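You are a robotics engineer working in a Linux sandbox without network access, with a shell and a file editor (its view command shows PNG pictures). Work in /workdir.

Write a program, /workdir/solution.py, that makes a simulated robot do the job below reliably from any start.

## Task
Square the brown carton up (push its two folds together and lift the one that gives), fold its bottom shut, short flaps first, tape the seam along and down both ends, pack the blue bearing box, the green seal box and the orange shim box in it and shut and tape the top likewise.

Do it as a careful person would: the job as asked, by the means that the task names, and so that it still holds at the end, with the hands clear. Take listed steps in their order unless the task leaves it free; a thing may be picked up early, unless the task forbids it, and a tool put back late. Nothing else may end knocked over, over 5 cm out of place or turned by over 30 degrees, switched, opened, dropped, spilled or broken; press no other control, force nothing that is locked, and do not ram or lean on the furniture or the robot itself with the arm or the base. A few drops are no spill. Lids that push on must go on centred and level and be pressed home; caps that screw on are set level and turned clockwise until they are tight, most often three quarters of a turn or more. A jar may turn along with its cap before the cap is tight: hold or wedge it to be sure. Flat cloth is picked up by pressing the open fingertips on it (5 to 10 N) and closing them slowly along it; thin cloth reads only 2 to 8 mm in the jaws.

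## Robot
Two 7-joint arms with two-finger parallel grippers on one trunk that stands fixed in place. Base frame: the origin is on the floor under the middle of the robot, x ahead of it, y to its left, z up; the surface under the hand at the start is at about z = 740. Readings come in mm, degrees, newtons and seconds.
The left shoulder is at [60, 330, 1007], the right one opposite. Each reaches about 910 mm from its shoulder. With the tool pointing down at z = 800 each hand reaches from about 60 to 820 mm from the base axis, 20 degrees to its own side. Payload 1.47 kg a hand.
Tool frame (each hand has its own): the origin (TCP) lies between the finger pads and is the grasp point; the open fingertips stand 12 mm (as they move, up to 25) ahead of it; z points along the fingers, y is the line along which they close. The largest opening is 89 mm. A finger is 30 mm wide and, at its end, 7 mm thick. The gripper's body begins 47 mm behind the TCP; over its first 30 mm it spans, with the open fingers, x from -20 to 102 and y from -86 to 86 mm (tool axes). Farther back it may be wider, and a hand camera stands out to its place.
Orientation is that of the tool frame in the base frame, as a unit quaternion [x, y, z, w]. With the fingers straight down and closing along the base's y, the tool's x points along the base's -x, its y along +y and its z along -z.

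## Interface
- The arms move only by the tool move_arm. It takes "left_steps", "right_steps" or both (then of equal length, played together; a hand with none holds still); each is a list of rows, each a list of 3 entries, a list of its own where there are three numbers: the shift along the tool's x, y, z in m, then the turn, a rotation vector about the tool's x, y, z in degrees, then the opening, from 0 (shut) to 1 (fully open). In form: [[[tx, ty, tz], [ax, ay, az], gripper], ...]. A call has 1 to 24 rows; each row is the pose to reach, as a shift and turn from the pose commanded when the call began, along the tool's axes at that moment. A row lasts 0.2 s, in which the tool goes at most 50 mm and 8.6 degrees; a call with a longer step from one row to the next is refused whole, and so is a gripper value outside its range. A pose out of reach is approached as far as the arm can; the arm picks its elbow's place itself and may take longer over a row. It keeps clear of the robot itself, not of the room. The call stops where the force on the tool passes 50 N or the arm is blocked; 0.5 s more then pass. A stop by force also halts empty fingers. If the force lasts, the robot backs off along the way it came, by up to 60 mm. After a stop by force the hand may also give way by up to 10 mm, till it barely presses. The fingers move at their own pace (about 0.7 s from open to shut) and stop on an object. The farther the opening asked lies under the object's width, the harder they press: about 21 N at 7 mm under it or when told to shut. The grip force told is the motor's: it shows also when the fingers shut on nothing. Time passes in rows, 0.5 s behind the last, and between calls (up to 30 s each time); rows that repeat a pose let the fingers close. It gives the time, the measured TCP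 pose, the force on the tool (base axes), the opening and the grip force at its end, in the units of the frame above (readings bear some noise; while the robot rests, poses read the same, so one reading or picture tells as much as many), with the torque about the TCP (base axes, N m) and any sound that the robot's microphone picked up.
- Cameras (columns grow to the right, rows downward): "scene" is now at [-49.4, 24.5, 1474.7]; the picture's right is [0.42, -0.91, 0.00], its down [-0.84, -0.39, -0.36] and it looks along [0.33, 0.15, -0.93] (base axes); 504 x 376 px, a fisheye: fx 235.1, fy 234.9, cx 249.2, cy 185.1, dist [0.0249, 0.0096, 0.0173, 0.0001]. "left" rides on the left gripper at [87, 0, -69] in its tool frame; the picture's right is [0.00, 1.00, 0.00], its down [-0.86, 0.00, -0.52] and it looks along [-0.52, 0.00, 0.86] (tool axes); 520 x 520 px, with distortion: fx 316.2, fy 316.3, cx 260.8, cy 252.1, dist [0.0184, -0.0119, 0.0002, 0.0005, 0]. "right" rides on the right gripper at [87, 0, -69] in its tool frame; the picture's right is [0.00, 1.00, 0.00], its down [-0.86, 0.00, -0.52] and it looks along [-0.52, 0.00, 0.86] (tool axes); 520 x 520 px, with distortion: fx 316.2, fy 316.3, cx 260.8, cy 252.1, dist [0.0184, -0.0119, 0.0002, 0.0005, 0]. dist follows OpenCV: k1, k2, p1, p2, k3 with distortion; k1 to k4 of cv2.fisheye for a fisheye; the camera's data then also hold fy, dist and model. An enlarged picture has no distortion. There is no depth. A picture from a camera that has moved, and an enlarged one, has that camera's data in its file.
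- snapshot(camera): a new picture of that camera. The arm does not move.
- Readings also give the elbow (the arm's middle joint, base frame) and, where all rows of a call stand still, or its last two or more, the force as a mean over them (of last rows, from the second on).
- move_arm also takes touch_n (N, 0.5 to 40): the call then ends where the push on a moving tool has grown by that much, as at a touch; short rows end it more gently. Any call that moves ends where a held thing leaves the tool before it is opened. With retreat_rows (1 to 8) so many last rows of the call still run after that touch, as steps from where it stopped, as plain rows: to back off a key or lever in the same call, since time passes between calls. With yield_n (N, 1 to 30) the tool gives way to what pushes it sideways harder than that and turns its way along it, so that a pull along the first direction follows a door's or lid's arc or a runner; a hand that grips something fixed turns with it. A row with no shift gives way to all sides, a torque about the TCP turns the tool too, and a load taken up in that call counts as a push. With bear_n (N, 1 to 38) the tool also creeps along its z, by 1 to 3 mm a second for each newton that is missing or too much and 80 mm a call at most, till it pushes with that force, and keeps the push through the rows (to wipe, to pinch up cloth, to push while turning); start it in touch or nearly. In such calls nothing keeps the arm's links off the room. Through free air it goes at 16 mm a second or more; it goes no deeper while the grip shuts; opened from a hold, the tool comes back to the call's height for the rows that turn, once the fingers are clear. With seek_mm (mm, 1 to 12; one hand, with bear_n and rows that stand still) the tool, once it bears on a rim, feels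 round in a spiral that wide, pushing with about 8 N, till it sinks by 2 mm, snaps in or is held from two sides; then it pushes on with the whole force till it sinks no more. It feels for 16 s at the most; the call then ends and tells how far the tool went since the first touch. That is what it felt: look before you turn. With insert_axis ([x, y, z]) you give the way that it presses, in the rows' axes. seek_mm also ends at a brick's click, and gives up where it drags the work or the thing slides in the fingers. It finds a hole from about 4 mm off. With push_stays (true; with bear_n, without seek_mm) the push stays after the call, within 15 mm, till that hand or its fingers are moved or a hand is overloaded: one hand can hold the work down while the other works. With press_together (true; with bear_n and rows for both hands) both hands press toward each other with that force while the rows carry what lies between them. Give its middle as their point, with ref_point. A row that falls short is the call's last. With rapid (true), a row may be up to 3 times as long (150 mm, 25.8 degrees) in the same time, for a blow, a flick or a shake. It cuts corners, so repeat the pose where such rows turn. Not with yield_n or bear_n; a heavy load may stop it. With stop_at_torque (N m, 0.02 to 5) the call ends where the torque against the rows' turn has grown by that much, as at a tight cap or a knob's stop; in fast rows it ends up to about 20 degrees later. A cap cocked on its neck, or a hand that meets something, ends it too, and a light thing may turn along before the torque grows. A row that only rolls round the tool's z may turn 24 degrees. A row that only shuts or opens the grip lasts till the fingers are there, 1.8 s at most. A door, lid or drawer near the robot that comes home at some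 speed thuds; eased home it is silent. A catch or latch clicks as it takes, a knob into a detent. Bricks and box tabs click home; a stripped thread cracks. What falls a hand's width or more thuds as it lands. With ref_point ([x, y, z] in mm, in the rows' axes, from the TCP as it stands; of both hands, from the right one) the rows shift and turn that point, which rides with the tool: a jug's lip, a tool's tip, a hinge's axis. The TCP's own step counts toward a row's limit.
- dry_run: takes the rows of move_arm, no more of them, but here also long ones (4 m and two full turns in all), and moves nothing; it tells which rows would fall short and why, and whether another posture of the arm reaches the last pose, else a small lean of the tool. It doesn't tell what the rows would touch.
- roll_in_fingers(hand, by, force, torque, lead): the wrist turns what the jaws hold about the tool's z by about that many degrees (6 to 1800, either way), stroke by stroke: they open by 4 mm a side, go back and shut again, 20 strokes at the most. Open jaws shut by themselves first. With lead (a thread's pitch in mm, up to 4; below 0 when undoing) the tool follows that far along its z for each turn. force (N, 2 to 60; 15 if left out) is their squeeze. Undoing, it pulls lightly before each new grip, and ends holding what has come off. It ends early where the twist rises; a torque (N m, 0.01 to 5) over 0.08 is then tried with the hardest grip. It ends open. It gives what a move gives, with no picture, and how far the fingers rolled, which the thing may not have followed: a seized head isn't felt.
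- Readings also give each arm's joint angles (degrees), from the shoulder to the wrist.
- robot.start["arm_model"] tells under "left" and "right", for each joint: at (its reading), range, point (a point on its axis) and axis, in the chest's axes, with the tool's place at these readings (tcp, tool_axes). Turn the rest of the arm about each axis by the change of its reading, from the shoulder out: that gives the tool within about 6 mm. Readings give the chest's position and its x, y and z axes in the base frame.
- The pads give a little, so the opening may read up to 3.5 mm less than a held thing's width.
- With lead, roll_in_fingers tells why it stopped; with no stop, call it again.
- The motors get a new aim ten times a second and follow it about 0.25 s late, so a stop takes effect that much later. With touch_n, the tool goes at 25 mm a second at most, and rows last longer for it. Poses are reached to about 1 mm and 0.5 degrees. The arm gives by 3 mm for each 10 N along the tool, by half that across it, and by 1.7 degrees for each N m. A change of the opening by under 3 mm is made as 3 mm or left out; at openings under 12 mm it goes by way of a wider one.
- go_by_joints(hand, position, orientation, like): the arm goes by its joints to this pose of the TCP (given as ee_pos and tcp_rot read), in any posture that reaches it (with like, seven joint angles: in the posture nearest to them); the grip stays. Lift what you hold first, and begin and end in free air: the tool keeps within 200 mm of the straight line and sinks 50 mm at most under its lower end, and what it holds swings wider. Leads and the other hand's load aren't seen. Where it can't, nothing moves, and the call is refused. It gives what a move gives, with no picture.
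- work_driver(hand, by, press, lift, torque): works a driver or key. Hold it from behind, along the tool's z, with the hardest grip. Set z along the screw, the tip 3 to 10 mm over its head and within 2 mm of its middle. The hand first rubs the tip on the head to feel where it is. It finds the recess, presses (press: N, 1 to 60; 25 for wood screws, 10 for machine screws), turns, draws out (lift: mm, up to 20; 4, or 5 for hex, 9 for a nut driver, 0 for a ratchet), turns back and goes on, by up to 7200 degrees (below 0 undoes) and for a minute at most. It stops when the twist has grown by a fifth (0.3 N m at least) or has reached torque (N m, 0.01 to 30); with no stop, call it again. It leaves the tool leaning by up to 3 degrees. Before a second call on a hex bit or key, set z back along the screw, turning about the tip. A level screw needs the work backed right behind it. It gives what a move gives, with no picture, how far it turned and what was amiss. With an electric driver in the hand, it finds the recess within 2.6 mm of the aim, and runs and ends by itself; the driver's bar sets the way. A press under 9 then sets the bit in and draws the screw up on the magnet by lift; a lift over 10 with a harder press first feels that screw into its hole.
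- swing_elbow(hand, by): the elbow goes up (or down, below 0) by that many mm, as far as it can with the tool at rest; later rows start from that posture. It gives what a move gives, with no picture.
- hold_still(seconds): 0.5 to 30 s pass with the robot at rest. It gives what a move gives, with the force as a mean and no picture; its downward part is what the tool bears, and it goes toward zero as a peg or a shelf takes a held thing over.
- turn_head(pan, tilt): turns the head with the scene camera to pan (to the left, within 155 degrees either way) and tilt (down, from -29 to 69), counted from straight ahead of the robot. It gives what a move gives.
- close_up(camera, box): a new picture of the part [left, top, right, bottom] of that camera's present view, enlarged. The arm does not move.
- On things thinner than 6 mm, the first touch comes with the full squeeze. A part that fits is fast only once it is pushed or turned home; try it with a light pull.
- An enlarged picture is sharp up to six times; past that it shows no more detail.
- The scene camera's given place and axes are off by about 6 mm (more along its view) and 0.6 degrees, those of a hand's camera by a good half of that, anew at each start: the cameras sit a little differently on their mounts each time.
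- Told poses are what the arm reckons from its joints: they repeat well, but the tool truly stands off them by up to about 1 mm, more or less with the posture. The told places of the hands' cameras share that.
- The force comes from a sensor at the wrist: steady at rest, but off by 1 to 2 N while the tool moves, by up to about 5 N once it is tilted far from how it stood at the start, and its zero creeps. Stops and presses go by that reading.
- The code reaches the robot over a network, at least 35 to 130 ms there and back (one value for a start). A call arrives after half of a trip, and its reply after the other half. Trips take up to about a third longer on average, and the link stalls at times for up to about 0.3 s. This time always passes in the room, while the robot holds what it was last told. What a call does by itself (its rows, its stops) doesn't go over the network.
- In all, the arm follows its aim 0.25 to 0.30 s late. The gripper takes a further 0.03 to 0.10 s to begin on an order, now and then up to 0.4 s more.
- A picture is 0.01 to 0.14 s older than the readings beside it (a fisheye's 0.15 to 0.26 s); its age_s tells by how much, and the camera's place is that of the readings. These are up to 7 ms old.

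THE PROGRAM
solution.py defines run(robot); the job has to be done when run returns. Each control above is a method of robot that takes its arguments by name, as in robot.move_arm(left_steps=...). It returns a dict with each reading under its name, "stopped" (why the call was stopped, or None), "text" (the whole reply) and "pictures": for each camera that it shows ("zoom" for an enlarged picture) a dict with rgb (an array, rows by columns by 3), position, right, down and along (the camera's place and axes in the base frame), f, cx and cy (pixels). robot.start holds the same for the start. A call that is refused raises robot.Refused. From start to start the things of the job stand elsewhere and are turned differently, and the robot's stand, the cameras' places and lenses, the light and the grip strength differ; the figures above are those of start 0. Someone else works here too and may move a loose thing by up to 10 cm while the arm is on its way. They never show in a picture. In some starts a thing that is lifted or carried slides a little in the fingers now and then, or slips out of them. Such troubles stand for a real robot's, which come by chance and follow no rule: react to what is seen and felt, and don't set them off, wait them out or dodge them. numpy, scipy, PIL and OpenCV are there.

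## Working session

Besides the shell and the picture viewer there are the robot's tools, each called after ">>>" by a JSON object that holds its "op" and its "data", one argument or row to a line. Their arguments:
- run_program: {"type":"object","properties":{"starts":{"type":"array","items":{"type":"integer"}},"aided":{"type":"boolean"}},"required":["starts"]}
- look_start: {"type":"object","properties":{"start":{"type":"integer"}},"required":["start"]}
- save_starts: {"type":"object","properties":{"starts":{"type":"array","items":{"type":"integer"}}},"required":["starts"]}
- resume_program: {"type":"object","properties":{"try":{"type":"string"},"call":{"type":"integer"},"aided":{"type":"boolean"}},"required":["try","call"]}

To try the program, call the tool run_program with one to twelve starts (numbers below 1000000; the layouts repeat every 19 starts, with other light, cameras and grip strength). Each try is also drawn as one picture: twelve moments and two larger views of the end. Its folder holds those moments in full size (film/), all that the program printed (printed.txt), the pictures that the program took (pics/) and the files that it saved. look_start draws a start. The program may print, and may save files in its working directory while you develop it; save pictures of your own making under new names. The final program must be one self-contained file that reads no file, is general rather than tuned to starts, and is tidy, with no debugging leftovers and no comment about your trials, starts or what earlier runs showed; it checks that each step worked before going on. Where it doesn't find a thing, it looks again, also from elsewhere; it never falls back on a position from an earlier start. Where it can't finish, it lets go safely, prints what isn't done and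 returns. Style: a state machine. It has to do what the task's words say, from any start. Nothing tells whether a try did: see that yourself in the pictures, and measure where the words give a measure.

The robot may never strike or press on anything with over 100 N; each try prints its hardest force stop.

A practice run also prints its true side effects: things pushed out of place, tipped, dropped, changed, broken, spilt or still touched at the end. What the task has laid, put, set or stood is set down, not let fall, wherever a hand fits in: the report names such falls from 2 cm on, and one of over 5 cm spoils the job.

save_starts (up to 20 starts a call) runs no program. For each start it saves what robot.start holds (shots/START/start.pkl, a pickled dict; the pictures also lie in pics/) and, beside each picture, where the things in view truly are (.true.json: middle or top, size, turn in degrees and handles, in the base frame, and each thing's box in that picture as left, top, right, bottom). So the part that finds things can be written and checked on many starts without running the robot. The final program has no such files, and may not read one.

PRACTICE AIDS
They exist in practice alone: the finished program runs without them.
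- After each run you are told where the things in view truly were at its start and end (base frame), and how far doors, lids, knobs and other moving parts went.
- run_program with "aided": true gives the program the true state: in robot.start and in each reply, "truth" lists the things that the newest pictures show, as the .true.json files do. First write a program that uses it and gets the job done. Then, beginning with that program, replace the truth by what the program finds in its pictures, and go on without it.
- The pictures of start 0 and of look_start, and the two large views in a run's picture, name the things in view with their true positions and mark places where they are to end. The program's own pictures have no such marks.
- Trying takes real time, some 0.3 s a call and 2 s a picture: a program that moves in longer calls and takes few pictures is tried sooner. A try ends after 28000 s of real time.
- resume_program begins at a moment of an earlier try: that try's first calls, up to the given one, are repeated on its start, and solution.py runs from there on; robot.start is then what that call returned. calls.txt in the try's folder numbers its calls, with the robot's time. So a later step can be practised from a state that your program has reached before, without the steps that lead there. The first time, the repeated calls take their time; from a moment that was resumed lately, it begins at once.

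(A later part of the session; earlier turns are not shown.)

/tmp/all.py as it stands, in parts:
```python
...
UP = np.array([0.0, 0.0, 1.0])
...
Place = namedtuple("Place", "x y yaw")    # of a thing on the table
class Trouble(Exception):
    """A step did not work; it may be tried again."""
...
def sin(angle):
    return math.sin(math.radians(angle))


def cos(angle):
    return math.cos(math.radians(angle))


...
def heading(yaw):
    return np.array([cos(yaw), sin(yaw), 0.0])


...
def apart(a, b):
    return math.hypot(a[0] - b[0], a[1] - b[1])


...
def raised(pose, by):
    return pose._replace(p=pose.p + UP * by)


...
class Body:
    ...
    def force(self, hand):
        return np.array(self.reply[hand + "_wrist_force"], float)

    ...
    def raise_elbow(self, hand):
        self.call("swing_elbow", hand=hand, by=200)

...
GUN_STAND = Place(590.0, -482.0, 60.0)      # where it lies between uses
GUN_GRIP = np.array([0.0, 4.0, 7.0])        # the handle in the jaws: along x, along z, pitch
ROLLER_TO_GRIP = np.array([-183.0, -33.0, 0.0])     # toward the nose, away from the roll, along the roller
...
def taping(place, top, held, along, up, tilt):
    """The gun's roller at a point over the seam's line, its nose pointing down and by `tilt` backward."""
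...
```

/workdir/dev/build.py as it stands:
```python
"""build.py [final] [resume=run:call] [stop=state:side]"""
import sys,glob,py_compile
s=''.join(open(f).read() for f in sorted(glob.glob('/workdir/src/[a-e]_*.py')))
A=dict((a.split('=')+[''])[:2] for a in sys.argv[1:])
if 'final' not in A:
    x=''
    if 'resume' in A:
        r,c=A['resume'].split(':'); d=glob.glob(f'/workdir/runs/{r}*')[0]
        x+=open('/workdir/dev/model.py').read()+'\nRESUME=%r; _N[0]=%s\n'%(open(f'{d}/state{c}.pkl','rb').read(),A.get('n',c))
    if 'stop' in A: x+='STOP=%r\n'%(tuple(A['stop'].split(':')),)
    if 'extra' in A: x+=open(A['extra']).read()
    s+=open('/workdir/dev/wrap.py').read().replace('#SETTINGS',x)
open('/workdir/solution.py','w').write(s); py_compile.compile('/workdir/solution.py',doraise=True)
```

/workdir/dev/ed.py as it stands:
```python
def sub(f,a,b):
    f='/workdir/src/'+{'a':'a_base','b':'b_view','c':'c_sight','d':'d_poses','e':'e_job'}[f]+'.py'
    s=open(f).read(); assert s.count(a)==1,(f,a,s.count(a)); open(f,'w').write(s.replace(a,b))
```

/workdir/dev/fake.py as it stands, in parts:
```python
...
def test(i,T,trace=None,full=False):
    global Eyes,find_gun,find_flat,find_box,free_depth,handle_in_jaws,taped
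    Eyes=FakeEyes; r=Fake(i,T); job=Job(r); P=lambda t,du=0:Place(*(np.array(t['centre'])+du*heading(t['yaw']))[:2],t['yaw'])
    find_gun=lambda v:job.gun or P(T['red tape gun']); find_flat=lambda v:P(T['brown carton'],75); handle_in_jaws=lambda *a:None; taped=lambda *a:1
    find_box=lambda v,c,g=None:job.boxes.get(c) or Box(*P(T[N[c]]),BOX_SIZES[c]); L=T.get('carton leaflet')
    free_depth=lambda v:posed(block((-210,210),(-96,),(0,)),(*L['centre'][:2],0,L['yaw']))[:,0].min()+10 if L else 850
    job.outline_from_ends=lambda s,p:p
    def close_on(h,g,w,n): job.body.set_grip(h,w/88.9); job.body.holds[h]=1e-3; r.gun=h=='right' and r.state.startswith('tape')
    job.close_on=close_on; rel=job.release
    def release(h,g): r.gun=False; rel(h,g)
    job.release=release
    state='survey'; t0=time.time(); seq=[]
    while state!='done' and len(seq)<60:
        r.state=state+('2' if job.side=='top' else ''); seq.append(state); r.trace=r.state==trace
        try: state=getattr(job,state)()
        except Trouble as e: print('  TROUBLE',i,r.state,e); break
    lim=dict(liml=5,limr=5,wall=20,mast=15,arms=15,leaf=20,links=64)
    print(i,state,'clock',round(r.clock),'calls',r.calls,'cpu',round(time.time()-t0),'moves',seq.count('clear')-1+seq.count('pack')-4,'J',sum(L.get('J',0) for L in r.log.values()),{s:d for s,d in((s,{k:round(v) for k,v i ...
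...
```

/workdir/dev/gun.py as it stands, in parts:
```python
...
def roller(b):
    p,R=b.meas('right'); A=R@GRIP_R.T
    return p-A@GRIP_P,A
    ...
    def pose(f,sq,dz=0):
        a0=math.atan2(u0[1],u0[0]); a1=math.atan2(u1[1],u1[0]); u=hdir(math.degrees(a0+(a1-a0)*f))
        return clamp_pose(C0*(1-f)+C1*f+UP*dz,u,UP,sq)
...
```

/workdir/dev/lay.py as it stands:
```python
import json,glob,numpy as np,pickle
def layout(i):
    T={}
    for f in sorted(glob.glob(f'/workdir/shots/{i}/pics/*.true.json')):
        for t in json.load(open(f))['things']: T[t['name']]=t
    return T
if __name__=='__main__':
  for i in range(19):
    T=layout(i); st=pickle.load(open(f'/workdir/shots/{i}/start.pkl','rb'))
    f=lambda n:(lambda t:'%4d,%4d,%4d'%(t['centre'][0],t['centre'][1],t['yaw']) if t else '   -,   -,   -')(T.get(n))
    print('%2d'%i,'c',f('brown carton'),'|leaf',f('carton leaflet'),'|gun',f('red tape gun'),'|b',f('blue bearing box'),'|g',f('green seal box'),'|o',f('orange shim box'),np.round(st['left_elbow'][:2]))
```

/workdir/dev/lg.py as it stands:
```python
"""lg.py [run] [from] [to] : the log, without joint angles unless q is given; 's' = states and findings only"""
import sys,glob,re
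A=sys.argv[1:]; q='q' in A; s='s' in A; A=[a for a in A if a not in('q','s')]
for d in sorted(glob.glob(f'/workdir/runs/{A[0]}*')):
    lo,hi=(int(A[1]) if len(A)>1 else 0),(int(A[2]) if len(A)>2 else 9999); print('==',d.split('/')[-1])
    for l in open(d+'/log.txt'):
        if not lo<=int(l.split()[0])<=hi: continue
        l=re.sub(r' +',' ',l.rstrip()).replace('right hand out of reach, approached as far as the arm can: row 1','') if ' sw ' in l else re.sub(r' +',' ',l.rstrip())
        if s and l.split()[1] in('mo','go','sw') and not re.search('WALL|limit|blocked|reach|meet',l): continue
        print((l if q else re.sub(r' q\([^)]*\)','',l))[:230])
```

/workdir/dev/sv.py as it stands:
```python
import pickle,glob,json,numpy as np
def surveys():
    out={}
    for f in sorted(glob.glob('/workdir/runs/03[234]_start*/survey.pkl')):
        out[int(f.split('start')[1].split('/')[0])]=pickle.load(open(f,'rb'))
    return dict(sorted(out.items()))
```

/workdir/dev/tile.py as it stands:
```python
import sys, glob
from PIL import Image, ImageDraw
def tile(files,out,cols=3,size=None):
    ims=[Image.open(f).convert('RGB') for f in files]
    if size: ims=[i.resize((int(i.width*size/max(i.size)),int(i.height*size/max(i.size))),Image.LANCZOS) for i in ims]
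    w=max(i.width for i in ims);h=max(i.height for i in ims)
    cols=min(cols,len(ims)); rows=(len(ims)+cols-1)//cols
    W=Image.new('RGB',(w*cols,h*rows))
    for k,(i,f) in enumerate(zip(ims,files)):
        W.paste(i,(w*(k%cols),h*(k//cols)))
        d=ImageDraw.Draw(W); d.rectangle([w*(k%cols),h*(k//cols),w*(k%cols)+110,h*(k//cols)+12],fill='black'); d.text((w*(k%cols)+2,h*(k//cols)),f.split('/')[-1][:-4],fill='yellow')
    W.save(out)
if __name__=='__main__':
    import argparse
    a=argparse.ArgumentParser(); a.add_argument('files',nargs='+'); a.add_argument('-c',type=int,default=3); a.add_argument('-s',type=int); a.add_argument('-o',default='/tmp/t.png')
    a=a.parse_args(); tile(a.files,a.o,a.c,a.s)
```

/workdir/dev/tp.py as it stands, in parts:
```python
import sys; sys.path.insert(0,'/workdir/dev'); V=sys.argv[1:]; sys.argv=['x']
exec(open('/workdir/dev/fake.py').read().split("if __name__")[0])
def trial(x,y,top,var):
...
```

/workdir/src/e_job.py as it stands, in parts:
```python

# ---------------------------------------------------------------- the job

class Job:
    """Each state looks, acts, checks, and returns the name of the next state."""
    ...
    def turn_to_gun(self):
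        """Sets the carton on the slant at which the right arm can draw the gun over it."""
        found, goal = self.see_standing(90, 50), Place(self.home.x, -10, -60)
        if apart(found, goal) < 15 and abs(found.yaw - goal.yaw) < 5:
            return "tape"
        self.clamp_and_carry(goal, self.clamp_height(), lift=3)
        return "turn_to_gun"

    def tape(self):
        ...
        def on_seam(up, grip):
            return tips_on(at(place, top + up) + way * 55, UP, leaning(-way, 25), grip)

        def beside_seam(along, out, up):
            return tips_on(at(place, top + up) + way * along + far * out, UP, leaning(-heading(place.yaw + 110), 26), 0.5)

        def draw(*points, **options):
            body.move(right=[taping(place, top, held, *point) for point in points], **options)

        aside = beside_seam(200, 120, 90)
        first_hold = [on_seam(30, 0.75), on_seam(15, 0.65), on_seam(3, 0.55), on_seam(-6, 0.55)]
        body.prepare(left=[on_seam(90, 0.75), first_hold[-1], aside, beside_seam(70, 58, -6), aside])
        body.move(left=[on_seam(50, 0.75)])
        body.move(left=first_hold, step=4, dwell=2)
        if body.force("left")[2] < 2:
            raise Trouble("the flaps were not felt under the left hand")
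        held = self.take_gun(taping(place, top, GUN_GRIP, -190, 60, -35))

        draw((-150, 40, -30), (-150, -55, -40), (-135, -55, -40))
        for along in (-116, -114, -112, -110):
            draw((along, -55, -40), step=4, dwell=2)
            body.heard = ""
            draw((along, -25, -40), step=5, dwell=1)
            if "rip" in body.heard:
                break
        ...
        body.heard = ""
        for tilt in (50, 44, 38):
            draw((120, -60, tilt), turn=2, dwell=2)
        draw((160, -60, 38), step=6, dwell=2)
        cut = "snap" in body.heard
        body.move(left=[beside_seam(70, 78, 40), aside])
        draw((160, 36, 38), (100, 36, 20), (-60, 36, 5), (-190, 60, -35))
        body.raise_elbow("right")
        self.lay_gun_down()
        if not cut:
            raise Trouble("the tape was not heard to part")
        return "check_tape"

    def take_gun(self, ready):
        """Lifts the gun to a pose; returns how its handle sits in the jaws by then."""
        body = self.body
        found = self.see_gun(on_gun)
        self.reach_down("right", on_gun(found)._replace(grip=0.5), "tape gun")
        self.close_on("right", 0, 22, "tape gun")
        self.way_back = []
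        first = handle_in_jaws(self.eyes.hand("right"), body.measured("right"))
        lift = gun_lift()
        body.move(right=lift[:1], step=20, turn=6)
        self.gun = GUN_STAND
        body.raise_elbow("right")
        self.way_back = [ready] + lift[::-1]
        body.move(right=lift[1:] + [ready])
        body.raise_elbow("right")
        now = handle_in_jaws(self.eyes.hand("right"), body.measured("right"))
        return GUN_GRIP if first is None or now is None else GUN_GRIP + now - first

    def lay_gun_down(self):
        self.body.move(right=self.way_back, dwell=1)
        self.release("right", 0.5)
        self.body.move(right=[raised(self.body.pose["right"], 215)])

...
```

>>> {"op": "resume_program", "data": {
  "try": "037_start14",
  "call": 104,
  "aided": true
}}

```text
start 14: the program ran to its end; ended at 256 s after 51 calls; force stops 0; side effects: sp gun is still touched; picture: runs/039_start14/film.png
truly, at the start (base frame, mm): brown carton middle [520.0, -17.0, 742.0], turned -88.0 degrees; blue bearing box middle [411.0, 273.0, 758.0], turned 81.0 degrees; brown carton inside top [478.0, -19.0, 818.0], turned -88.0 degrees; green seal box middle [598.0, 271.0, 750.0], turned 84.0 degrees; orange shim box middle [378.0, 175.0, 752.0], turned 175.0 degrees; brown carton back wall middle [526.0, -167.0, 751.0], turned to 178.0 degrees (shut 90.0, open 0.0); brown carton back top flap middle [612.0, -164.0, 751.0], turned to 0.0 degrees (shut 90.0, open 0.0); brown carton back bottom flap middle [440.0, -171.0, 751.0], turned to 0.0 degrees (shut 90.0, open 0.0); brown carton front top flap middle [606.0, -14.0, 742.0], turned to 0.0 degrees (shut 90.0, open 0.0); brown carton left wall middle [518.0, 18.0, 748.0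], turned to 2.0 degrees (shut 90.0, open 0.0); brown carton front bottom flap middle [433.0, -21.0, 742.0], turned to 0.0 degrees (shut 90.0, open 0.0); brown carton left top flap middle [601.0, 21.0, 748.0], turned to 0.0 degrees (shut 90.0, open 0.0); brown carton left bottom flap middle [436.0, 14.0, 748.0], turned to 0.0 degrees (shut 90.0, open 0.0); carton leaflet middle [822.0, -24.0, 873.0], turned -75.0 degrees; red tape gun middle [534.0, -492.0, 769.0], turned 1.0 degrees
truly, at the end (base frame, mm): brown carton middle [428.0, -31.0, 864.0], turned -60.0 degrees; blue bearing box middle [411.0, 273.0, 758.0], turned 81.0 degrees; brown carton inside top [495.0, 7.0, 906.0], turned -60.0 degrees; green seal box middle [598.0, 271.0, 750.0], turned 84.0 degrees; orange shim box middle [511.0, 340.0, 752.0], turned -180.0 degrees; red tape gun middle [376.0, 143.0, 1050.0], turned -93.0 degrees; brown carton left bottom flap middle [459.0, 71.0, 909.0], turned to 89.5 degrees (shut 90.0, open 0.0); brown carton back bottom flap middle [529.0, 25.0, 914.0], turned to 86.5 degrees (shut 90.0, open 0.0); brown carton front bottom flap middle [461.0, -13.0, 915.0], turned to 86.4 degrees (shut 90.0, open 0.0); brown carton left wall middle [440.0, 104.0, 864.0], turned to 89.8 degrees (shut 90.0, open 0.0); brown carton back wall middle [562.0, 44.0, 864.0], turned to 90.2 degrees (shut 90.0, open 0.0); brown carton right bottom flap middle [532.0, -58.0, 909.0], turned to 89.5 degrees (shut 90.0, open 0.0); brown carton right wall middle [550.0, -91.0, 864.0], turned to 89.8 degrees (shut 90.0, open 0.0); brown carton left top flap middle [440.0, 104.0, 782.0], turned to 0.0 degrees (shut 90.0, open 0.0); brown carton back top flap middle [561.0, 44.0, 778.0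], turned to 1.7 degrees (shut 90.0, open 0.0); brown carton front top flap middle [429.0, -31.0, 778.0], turned to 0.6 degrees (shut 90.0, open 0.0)
truly, parts that move: brown carton back wall turns from 90 (shut) to 0 (open) degrees: 178 at the start, 89.3 to 178 on the way, 90.2 at the end; brown carton back top flap turns from 90 (shut) to 0 (open) degrees: 0 at the start, 0 to 1.8 on the way, 1.7 at the end; brown carton back bottom flap turns from 90 (shut) to 0 (open) degrees: 0 at the start, 0 to 90.3 on the way, 86.5 at the end; brown carton front top flap turns from 90 (shut) to 0 (open) degrees: 0 at the start, 0 to 1.2 on the way, 0.6 at the end; brown carton left wall turns from 90 (shut) to 0 (open) degrees: 2 at the start, 2 to 90.8 on the way, 89.8 at the end; brown carton front bottom flap turns from 90 (shut) to 0 (open) degrees: 0 at the start, 0 to 90.3 on the way, 86.4 at the end; brown carton left top flap turns from 90 (shut) to 0 (open) degrees: 0 at the start, 0 to 0 on the way, 0 at the end; brown carton left bottom flap turns from 90 (shut) to 0 (open) degrees: 0 at the start, 0 to 156.6 on the way, 89.5 at the end
tape: a pose was out of reach
letting go: a pose was out of reach
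tape: stopped in row 8 (right hand): the arm was blocked (hand on the other arm); the commanded pose is now the measured one
letting go: stopped in row 3 (left hand): the arm was blocked (upper arm on the other arm); the commanded pose is now the measured one
tape: stopped in row 3 (right hand): the arm was blocked; the commanded pose is now the measured one
letting go: stopped in row 1 (left hand): the arm was blocked (upper arm on the other arm); the commanded pose is now the measured one
tape: stopped in row 3 (right hand): the arm was blocked; the commanded pose is now the measured one
letting go: stopped in row 2 (left hand): the arm was blocked (upper arm on the other arm); the commanded pose is now the measured one
Not done: the job stopped at 'tape', on the carton's bottom.
```

```bash
cd /workdir && python3 dev/lg.py 039 120 150 q
```

```text
== 039_start14
120 sw r(585,-527,773) F(1,0,0) w22 q(-10,33,-13,107,21,42,82) 
121 mo r(589,-508,865) F(0,-1,-3) w22 q(-51,41,39,142,13,-68,64)
122 mo r(652,-275,1105) F(0,0,-4) w22 q(-51,22,39,122,-65,-51,64)
123 sw r(652,-275,1106) F(0,0,-4) w22 q(-34,19,19,120,-64,-56,68) 
124 jaws [-29. -7. 7.5]
125 mo r(630,-240,980) F(0,0,-4) w22 q(-28,32,19,131,-51,-65,47)
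126 mo r(622,-226,981) F(3,-4,-3) w22 q(-27,31,20,134,-47,-65,44)
127 mo r(622,-226,1011) F(2,-4,-4) w22 q(-28,26,21,134,-49,-63,49) rip
128 mo r(621,-226,1032) F(2,-3,-3) w22 q(-29,22,21,134,-50,-61,53) rip
129 mo r(605,-196,1078) F(0,-1,-4) w22 q(-26,11,22,138,-46,-57,47)
130 mo r(582,-157,1100) F(0,0,-4) w22 q(-22,2,24,143,-38,-53,35)
131 mo r(572,-139,1101) F(0,0,-4) w22 q(-19,0,26,146,-32,-52,28)
132 mo r(533,-73,1110) F(0,0,-4) w22 q(-13,-7,37,150,-9,-48,7)
133 mo r(504,-24,1113) F(0,0,-4) w22 q(-10,-8,48,150,11,-46,-9)
134 mo l(461,61,948) F(0,0,0) w48 q(2,-10,28,137,31,33,128) snap, rip
135 mo l(504,246,1031) F(0,0,0) w45 q(-4,7,4,98,19,92,48)
136 sw r(504,-24,1114) F(0,0,4) w22 q(-10,-8,48,150,11,-46,-10) 
137 mo r(479,18,1114) F(1,-1,5) w22 q(-9,-4,61,146,32,-48,-29) rip
138 sw r(480,18,1114) F(1,-1,4) w22 q(-9,-4,61,146,32,-48,-29) 
139 mo r(452,65,1111) F(1,-1,4) w22 q(1,10,66,136,48,-60,-56) rip
140 sw r(452,65,1111) F(1,-1,4) w22 q(1,10,66,137,48,-60,-56) 
141 mo r(418,124,1100) F(1,-1,4) w22 q(22,24,58,124,54,-74,-79) rip
142 sw r(418,124,1100) F(1,0,4) w22 q(43,16,33,126,57,-66,-72) 
143 mo r(384,183,1079) F(1,-1,2) w22 q(56,29,29,112,61,-74,-90) rip, rip
144 mo r(366,214,1058) F(1,0,-3) w22 q(118,42,-44,108,81,-46,-84)
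145 mo l(515,103,956) F(0,0,-1) w45 q(7,16,10,101,22,75,60)
146 mo l(517,104,942) F(-2,2,12) w46 q(7,17,10,102,22,74,60)
147 mo r(363,218,1056) F(0,0,-4) w22 q(118,42,-44,107,82,-46,-86) right hand out of reach, approached as far as the arm can: row 4 (row 4: the arm would meet the other arm; sho
147 TROUBLE a pose was out of reach
147 STATE let_go bottom 247.2
148 mo l(526,117,970) F(-1,0,-1) w44 q(6,16,10,97,21,79,59)
149 mo r(363,218,1056) F(1,0,-4) w22 q(118,43,-44,107,82,-47,-86) right hand out of reach, approached as far as the arm can: row 1 (row 1: the arm would meet the other arm; sho
149 TROUBLE a pose was out of reach
149 STATE tape bottom 249.6
150 mo l(490,86,1007) F(2,1,0) w66 q(10,-6,11,122,31,55,103) stopped in row 8 (right hand): the arm was blocked (hand on the other
150 TROUBLE stopped in row 8 (right hand): the arm was blocked (hand on the other arm); the commanded pose is now the measured one
150 STATE let_go bottom 251.7
```

```bash
cd /workdir && ls runs/039_start14/film; python3 - <<'E'
from PIL import Image
import glob
fs=sorted(glob.glob('/workdir/runs/039_start14/film/*'))
ims=[Image.open(f) for f in fs[-6:]]; print([i.size for i in ims])
W=Image.new('RGB',(1500,1000))
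for k,i in enumerate(ims):
    w,h=i.size; W.paste(i.crop((int(w*.3),int(h*.28),int(w*.62),int(h*.71))).resize((500,500),Image.LANCZOS),(500*(k%3),500*(k//3)))
W.save('/tmp/t.png')
E
```

```text
00_101s.png
01_115s.png
02_123s.png
03_139s.png
04_147s.png
05_165s.png
06_168s.png
07_191s.png
08_201s.png
09_225s.png
10_237s.png
11_256s.png
[(640, 400), (640, 400), (640, 400), (640, 400), (640, 400), (640, 400)]
```

View /tmp/t.png

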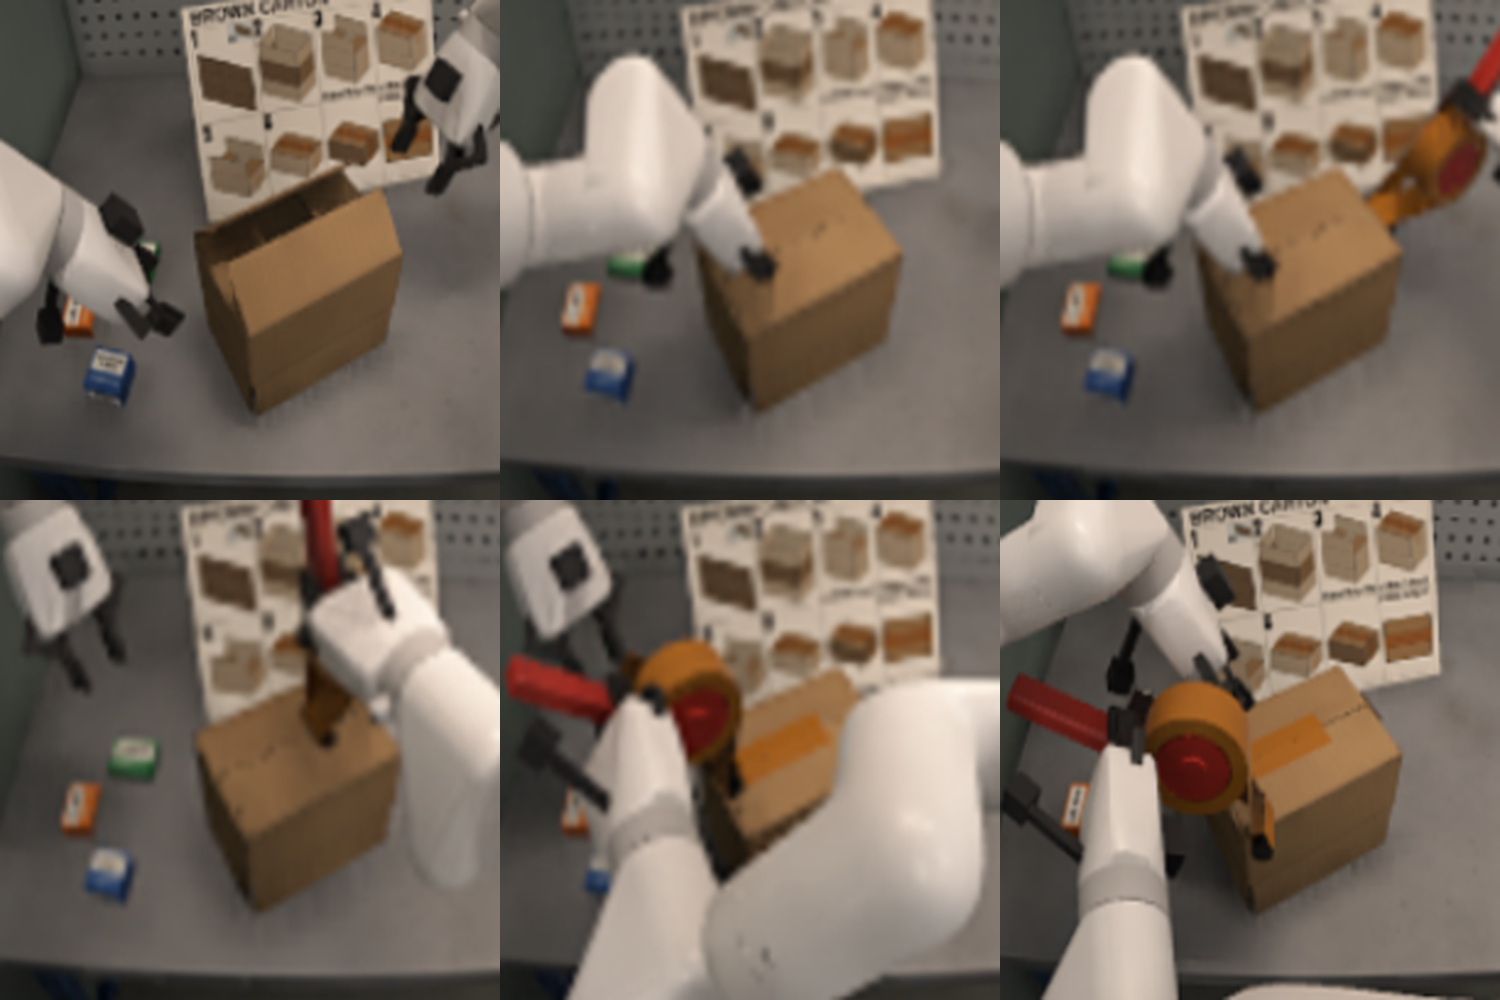

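```bash
cd /workdir && python3 - <<'E'
exec(open('/workdir/dev/ed.py').read())
sub('e','Place(self.home.x, -10, -60)','Place(self.home.x, -28, -60)')
sub('e','if apart(found, goal) < 15 and abs(found.yaw - goal.yaw) < 5:','if apart(found, goal) < 10 and abs(found.yaw - goal.yaw) < 3:')
s=open('src/e_job.py').read()
a=s.index('        def draw(*points, **options):'); b=s.index('        aside = beside_seam')
s=s[:a]+s[b:]
a=s.index('        held = self.take_gun('); b=s.index('        self.lay_gun_down()\n        if not cut')
s=s[:a]+'''        roller = Roller(body, place, top, self.take_gun(taping(place, top, GUN_GRIP, *GUN_READY)))

        roller.move((-150, 40, -30), (-150, -55, -40), (-135, -55, -40))
        body.heard = ""
        roller.roll(-120, -55, -40, facing=-90, force=5, step=4)
        roller.roll(-120, -25, -40, facing=-90, force=5)
        roller.move((-120, -4, -40), step=5)
        if "rip" not in body.heard:
            raise Trouble("the tape does not take hold")
        roller.move((-119, 5, -30), step=3)
        roller.roll(-115, 11, -18, facing=-30, force=4, step=3)
        for point in ((-106, 10, -8), (-65, 9, 4), (-28, 9, 9)):
            roller.roll(*point, facing=0, force=7)
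        body.move(left=[raised(body.pose["left"], 15)], step=4)
        body.move(left=[on_seam(60, 0.55)._replace(p=on_seam(60, 0.55).p + way * 30), aside])
        for point in ((5, 9, 14), (40, 9, 20), (70, 9, 32), (95, 9, 43)):
            body.raise_elbow("right")
            roller.roll(*point, facing=0, force=7, step=8)
        body.move(left=[beside_seam(70, 98, 50), beside_seam(70, 58, 15)])
        body.move(left=[beside_seam(70, 58, -6)], step=4, dwell=2)
        roller.roll(108, 9, 55, facing=0, force=5, step=4)
        roller.move((117, 7, 57), (121, 1, 58), step=3)
        roller.roll(119, -12, 58, facing=90, force=5, step=3)
        roller.roll(119, -60, 58, facing=90, force=5)
        body.heard = ""
        roller.move((122, -60, 50), (122, -60, 36), turn=2, dwell=3)
        roller.move((160, -60, 36), step=6, dwell=2)
        cut = "snap" in body.heard
        body.move(left=[beside_seam(70, 78, 40), aside])
        roller.move((160, 36, 36), (100, 36, 20), (-60, 36, 5), GUN_READY)
        body.raise_elbow("right")
'''+s[b:]
s=s.replace('''        return GUN_GRIP if first is None or now is None else GUN_GRIP + now - first
''','''        slip = np.zeros(3) if first is None or now is None else now - first
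        return GUN_GRIP + slip if (np.abs(slip) > (4, 3, 1.2)).any() else GUN_GRIP
''')
s=s.replace('''
# ---------------------------------------------------------------- the job
''','''
class Roller:
    """Guides the gun's roller over the seam's line.  Points are (along, up, tilt) from the middle of the top."""

    def __init__(self, body, place, top, held):
        self.body, self.place, self.top, self.held = body, place, top, held
        self.weight = body.force("right")
        self.shift = np.zeros(3)        # by how much the carton was felt to lie elsewhere

    def move(self, *points, **options):
        self.body.move(right=[taping(self.place, self.top, self.held, *(point + self.shift)) for point in points],
                       **options)

    def roll(self, *point, facing, force, step=5):
        """Rolls on to a point of a face that leans by `facing` from the top, and feels that it bears there."""
        normal = UP * cos(facing) - heading(self.place.yaw) * sin(facing)
        give = 0.35 + 0.8 * sin(point[2] - facing) ** 2      # mm to the N
        for _ in range(7):
            self.move(point, step=step, turn=4, dwell=2)
            felt = (self.body.force("right") - self.weight) @ normal
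            self.shift += np.array([sin(facing), cos(facing), 0]) * np.clip((felt - force) * give, -2.5, 4)
            if felt > force / 2:
                return
        raise Trouble("the roller does not reach the carton")


# ---------------------------------------------------------------- the job
''')
open('src/e_job.py','w').write(s)
sub('d','''GUN_GRIP = np.array''','''GUN_READY = (-190, 60, -35)                 # where its roller waits before the seam: along, up, tilt
GUN_GRIP = np.array''')
s=open('dev/fake.py').read()
s=s.replace("    job.outline_from_ends=lambda s,p:p","    job.outline_from_ends=lambda s,p:p; Roller.roll=lambda s,*p,facing,force,step=5:s.move(p,step=step,turn=4,dwell=2)")
open('dev/fake.py','w').write(s)
E
python3 dev/fake.py 14,15,17,9 | cut -c1-250; python3 dev/build.py resume=037:104 stop=turn_upright:bottom
```

```text
15 done clock 630 calls 280 cpu 9 moves 1 J 23 {'stand': {'wall': 17}, 'tape': {'links': 61, 'arms': 9, 'leaf': 2}, 'turn_upright': {'wall': 12}, 'set_on_bottom': {'wall': 13}, 'tape2': {'leaf': 2}}
14 done clock 597 calls 272 cpu 9 moves 1 J 15 {'tape': {'links': 49, 'arms': 2}, 'tape2': {'links': 58}}
9 done clock 600 calls 271 cpu 7 moves 0 J 16 {'tape': {'links': 48, 'arms': 2}, 'tape2': {'links': 59}}
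17 done clock 629 calls 284 cpu 7 moves 2 J 17 {'tape': {'links': 48, 'arms': 2}, 'tape2': {'links': 59}}
```

>>> {"op": "resume_program", "data": {
  "try": "037_start14",
  "call": 104,
  "aided": true
}}

```text
start 14: the program ran to its end; ended at 302 s after 76 calls; force stops 0; side effects: none; picture: runs/040_start14/film.png
truly, at the start (base frame, mm): brown carton middle [520.0, -17.0, 742.0], turned -88.0 degrees; blue bearing box middle [411.0, 273.0, 758.0], turned 81.0 degrees; brown carton inside top [478.0, -19.0, 818.0], turned -88.0 degrees; green seal box middle [598.0, 271.0, 750.0], turned 84.0 degrees; orange shim box middle [378.0, 175.0, 752.0], turned 175.0 degrees; brown carton back wall middle [526.0, -167.0, 751.0], turned to 178.0 degrees (shut 90.0, open 0.0); brown carton back top flap middle [612.0, -164.0, 751.0], turned to 0.0 degrees (shut 90.0, open 0.0); brown carton back bottom flap middle [440.0, -171.0, 751.0], turned to 0.0 degrees (shut 90.0, open 0.0); brown carton front top flap middle [606.0, -14.0, 742.0], turned to 0.0 degrees (shut 90.0, open 0.0); brown carton left wall middle [518.0, 18.0, 748.0], turned to 2.0 degrees (shut 90.0, open 0.0); brown carton front bottom flap middle [433.0, -21.0, 742.0], turned to 0.0 degrees (shut 90.0, open 0.0); brown carton left top flap middle [601.0, 21.0, 748.0], turned to 0.0 degrees (shut 90.0, open 0.0); brown carton left bottom flap middle [436.0, 14.0, 748.0], turned to 0.0 degrees (shut 90.0, open 0.0); carton leaflet middle [822.0, -24.0, 873.0], turned -75.0 degrees; red tape gun middle [534.0, -492.0, 769.0], turned 1.0 degrees
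truly, at the end (base frame, mm): brown carton middle [433.0, -69.0, 864.0], turned -59.0 degrees; blue bearing box middle [411.0, 273.0, 758.0], turned 81.0 degrees; brown carton inside top [499.0, -29.0, 906.0], turned -59.0 degrees; green seal box middle [598.0, 271.0, 750.0], turned 84.0 degrees; orange shim box middle [511.0, 340.0, 752.0], turned -180.0 degrees; brown carton right bottom flap middle [537.0, -92.0, 908.0], turned to 89.9 degrees (shut 90.0, open 0.0); brown carton left bottom flap middle [462.0, 34.0, 908.0], turned to 89.9 degrees (shut 90.0, open 0.0); brown carton right wall middle [557.0, -125.0, 864.0], turned to 89.9 degrees (shut 90.0, open 0.0); brown carton left wall middle [442.0, 67.0, 864.0], turned to 89.9 degrees (shut 90.0, open 0.0); brown carton front bottom flap middle [466.0, -49.0, 912.0], turned to 90.1 degrees (shut 90.0, open 0.0); brown carton back bottom flap middle [533.0, -9.0, 912.0], turned to 90.2 degrees (shut 90.0, open 0.0); brown carton right top flap middle [557.0, -125.0, 782.0], turned to -0.0 degrees (shut 90.0, open 0.0); brown carton left top flap middle [442.0, 67.0, 782.0], turned to 0.0 degrees (shut 90.0, open 0.0); brown carton back wall middle [565.0, 10.0, 864.0], turned to 90.1 degrees (shut 90.0, open 0.0); brown carton front top flap middle [433.0, -69.0, 778.0], turned to 0.1 degrees (shut 90.0, open 0.0); brown carton back top flap middle [565.0, 10.0, 778.0], turned to 1.3 degrees (shut 90.0, open 0.0)
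truly, parts that move: brown carton back wall turns from 90 (shut) to 0 (open) degrees: 178 at the start, 89.7 to 178 on the way, 90.1 at the end; brown carton back top flap turns from 90 (shut) to 0 (open) degrees: 0 at the start, 0 to 1.3 on the way, 1.3 at the end; brown carton back bottom flap turns from 90 (shut) to 0 (open) degrees: 0 at the start, 0 to 90.3 on the way, 90.2 at the end; brown carton front top flap turns from 90 (shut) to 0 (open) degrees: 0 at the start, 0 to 0.9 on the way, 0.1 at the end; brown carton left wall turns from 90 (shut) to 0 (open) degrees: 2 at the start, 2 to 90.3 on the way, 89.9 at the end; brown carton front bottom flap turns from 90 (shut) to 0 (open) degrees: 0 at the start, 0 to 90.3 on the way, 90.1 at the end; brown carton left top flap turns from 90 (shut) to 0 (open) degrees: 0 at the start, 0 to 0 on the way, 0 at the end; brown carton left bottom flap turns from 90 (shut) to 0 (open) degrees: 0 at the start, 0 to 90 on the way, 89.9 at the end
Done: the carton is packed and taped.
```

```bash
cd /workdir && python3 dev/lg.py 040 115 200 q
```

```text
== 040_start14
115 mo l(428,88,870) F(-2,5,1) w71 q(18,-7,16,150,63,17,97) r(564,-146,872) F(4,-5,0) w71 q(4,27,5,100,29,69,55)
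116 mo l(422,99,871) F(0,0,0) w71 q(18,-9,15,152,64,18,95) r(568,-154,871) F(0,0,0) w71 q(3,28,5,98,29,70,54)
117 mo l(400,137,931) F(0,0,-1) w71 q(11,-28,14,157,49,32,107) r(591,-192,931) F(0,0,0) w71 q(0,27,4,88,27,81,55)
118 mo l(400,137,951) F(0,0,-1) w71 q(9,-30,14,156,46,36,110) r(590,-192,950) F(1,0,0) w71 q(0,26,4,87,27,83,56)
118 STATE turn_to_gun bottom 182.1
119 mo l(388,157,1012) F(0,0,-1) w89 q(1,-35,17,144,28,57,124) r(602,-211,1012) F(0,0,0) w89 q(3,22,2,81,17,86,63)
121 see (495,-28,-60) -> (494,-28,-60) 0.60 C(496,-28,864) -60/90 bB44 fB46 lB86 lW90 rB87
121 STATE tape bottom 183.3
122 mo l(462,25,1026) F(0,0,-1) w67 q(1,-12,30,126,25,45,137)
123 mo l(462,27,987) F(0,0,-1) w67 q(2,-10,31,130,26,38,136)
124 mo l(463,27,940) F(0,1,10) w48 q(2,-5,32,134,27,29,134)
125 mo r(565,-569,977) F(0,0,0) w89 q(-12,18,-18,94,13,70,84)
126 find red tape (591,-481,60) None
127 mo r(586,-526,818) F(1,0,0) w45 q(-10,28,-14,106,19,47,84)
128 mo r(586,-526,773) F(0,0,0) w45 q(-10,33,-13,107,21,42,82)
129 mo r(586,-526,773) F(1,0,0) w22 q(-10,33,-13,107,21,42,82)
130 jaws [-26.2 -8.4 6.7]
131 mo r(585,-528,773) F(0,0,0) w22 q(-10,33,-13,107,21,42,82)
132 sw r(585,-528,773) F(0,0,0) w22 q(-10,33,-13,107,21,42,82) 
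133 mo r(589,-508,865) F(0,0,-4) w22 q(-49,41,38,142,13,-68,65)
134 mo r(653,-309,1105) F(0,-1,-3) w22 q(-52,24,36,118,-71,-52,69)
135 sw r(653,-309,1106) F(0,0,-4) w22 q(-34,20,14,117,-69,-59,73) 
136 jaws [-27.8 -7.6 7. ]
137 mo r(632,-270,978) F(1,0,-4) w22 q(-29,33,16,129,-54,-67,50)
138 mo r(625,-259,979) F(2,-2,-4) w22 q(-28,32,16,132,-52,-68,47)
139 mo r(624,-258,1008) F(3,-3,-4) w22 q(-29,27,17,132,-53,-65,51)
140 mo r(624,-258,1029) F(3,-4,-4) w22 q(-29,24,17,132,-54,-64,55) rip
141 mo r(611,-234,1061) F(1,-1,-3) w22 q(-27,15,18,136,-50,-61,49) rip
142 mo r(593,-203,1089) F(0,0,-4) w22 q(-24,7,19,141,-45,-57,39)
143 mo r(592,-202,1087) F(0,0,-4) w22 q(-23,7,19,142,-44,-58,38)
144 mo r(592,-202,1087) F(1,-1,-2) w22 q(-23,7,19,142,-44,-58,38)
145 mo r(572,-167,1100) F(1,-1,4) w22 q(-19,0,21,146,-36,-55,28)
146 mo r(533,-99,1109) F(1,-1,6) w22 q(-12,-7,31,152,-13,-51,7) rip, rip
147 mo r(506,-53,1110) F(1,-1,5) w22 q(-8,-9,41,153,4,-50,-6) rip, rip
148 mo l(462,29,947) F(0,0,-1) w48 q(2,-6,32,134,27,31,134) stopped in row 4 (left hand): the held thing left the tool; the comman
149 mo l(462,28,949) F(0,0,-1) w48 q(2,-6,32,134,26,32,134)
150 mo l(504,214,1031) F(0,0,0) w44 q(-3,8,8,98,20,90,52)
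151 sw r(507,-53,1110) F(0,0,-3) w22 q(-8,-9,41,153,4,-50,-5) 
152 mo r(482,-10,1110) F(0,-1,0) w22 q(-6,-7,52,151,22,-50,-21)
153 mo r(482,-10,1110) F(0,-1,3) w22 q(-6,-7,52,151,22,-50,-21) rip
154 sw r(482,-10,1110) F(0,0,3) w22 q(-6,-7,52,151,22,-50,-21) 
155 mo r(455,36,1107) F(1,-1,4) w22 q(-1,2,62,144,41,-57,-45) rip
156 sw r(455,36,1107) F(1,-1,4) w22 q(-1,2,62,144,41,-57,-45) 
157 mo r(422,96,1096) F(1,-1,3) w22 q(18,19,59,132,51,-72,-72) rip
158 sw r(421,96,1097) F(1,0,3) w22 q(24,16,51,132,52,-69,-70) 
159 mo r(394,145,1080) F(0,-1,1) w22 q(37,28,46,121,54,-79,-87) rip, rip
160 mo l(516,70,956) F(-1,0,-1) w44 q(8,18,14,98,21,74,64)
161 mo l(516,70,941) F(-3,1,9) w45 q(8,19,14,100,21,72,63)
162 mo r(371,184,1053) F(-1,2,0) w22 q(48,37,41,112,54,-84,-99)
163 mo r(362,201,1038) F(1,0,-4) w22 q(54,40,36,108,55,-84,-101)
164 mo r(363,199,1024) F(-1,1,-4) w22 q(54,42,35,109,54,-85,-99)
165 mo r(363,198,1024) F(-1,2,-4) w22 q(54,41,35,109,54,-85,-98)
166 mo r(365,196,1024) F(-1,2,-4) w22 q(54,41,35,110,54,-85,-98)
167 mo r(365,196,1025) F(-1,2,-4) w22 q(54,41,35,110,54,-85,-98)
168 mo r(366,195,977) F(-2,4,-3) w22 q(60,45,26,110,53,-85,-90) rip
169 mo r(391,148,1021) F(-2,4,-1) w22 q(49,32,32,124,51,-79,-67) snap
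170 mo r(375,179,1019) F(0,-1,-4) w22 q(54,36,31,116,54,-80,-72)
171 mo l(503,213,1031) F(-1,0,-1) w44 q(-3,7,7,98,20,90,52)
172 mo r(655,-310,1103) F(1,0,-4) w22 q(0,22,-24,115,-64,-69,78)
173 sw r(655,-310,1103) F(0,0,-4) w22 q(0,22,-24,115,-63,-69,78) 
174 mo r(592,-506,867) F(0,0,-4) w22 q(-4,34,-12,143,6,-64,98)
175 mo r(588,-526,775) F(1,0,-4) w22 q(-46,35,26,107,-11,40,104)
176 mo r(588,-525,775) F(0,0,0) w45 q(-46,35,26,107,-11,40,104)
177 mo r(585,-526,989) F(0,0,0) w45 q(-50,18,31,94,-2,69,101)
177 STATE check_tape bottom 299.4
178 mo l(387,156,1011) F(0,0,-1) w89 q(-4,-36,21,144,31,59,122) r(604,-210,1015) F(0,0,0) w89 q(-31,29,49,81,-2,83,75)
180 see (494,-28,-60) -> (499,-30,-59) 0.69 C(499,-30,864) -59/90 bB90 fB90 lB89 lW89 rB89
180 STATE turn_upright bottom 302.0
180 END 302.0 dict_keys(['left', 'right'])
```

```bash
cd /workdir && python3 dev/fake.py 14 tape | cut -c1-200 | sed -E 's/ +/ /g; s/\. / /g; s/\.\]/]/g' | grep -E "arms': (-|[0-9][,}]|[12][0-9][,}])|links': [45]" | cut -d']' -f1,3,5; f=($(ls runs/040_start14/pics/*.png | tail -2)); echo ${f[@]}; python3 dev/tile.py ${f[@]} -c 2 -s 800
```

```text
tape [517 69 956] [ 394 140 1080] {'links': 57, 'limr': 20, 'arms': 15}
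tape [517 69 935] [ 394 140 1080] {'links': 50, 'limr': 20, 'arms': 2}
tape [517 69 935] [ 372 177 1055] {'limr': 14, 'arms': 26}
14 done clock 597 calls 272 cpu 7 moves 1 J 15 {'tape': {'links': 49, 'arms': 2}, 'tape2': {'links': 58}}
runs/040_start14/pics/217_left.png runs/040_start14/pics/218_right.png
```

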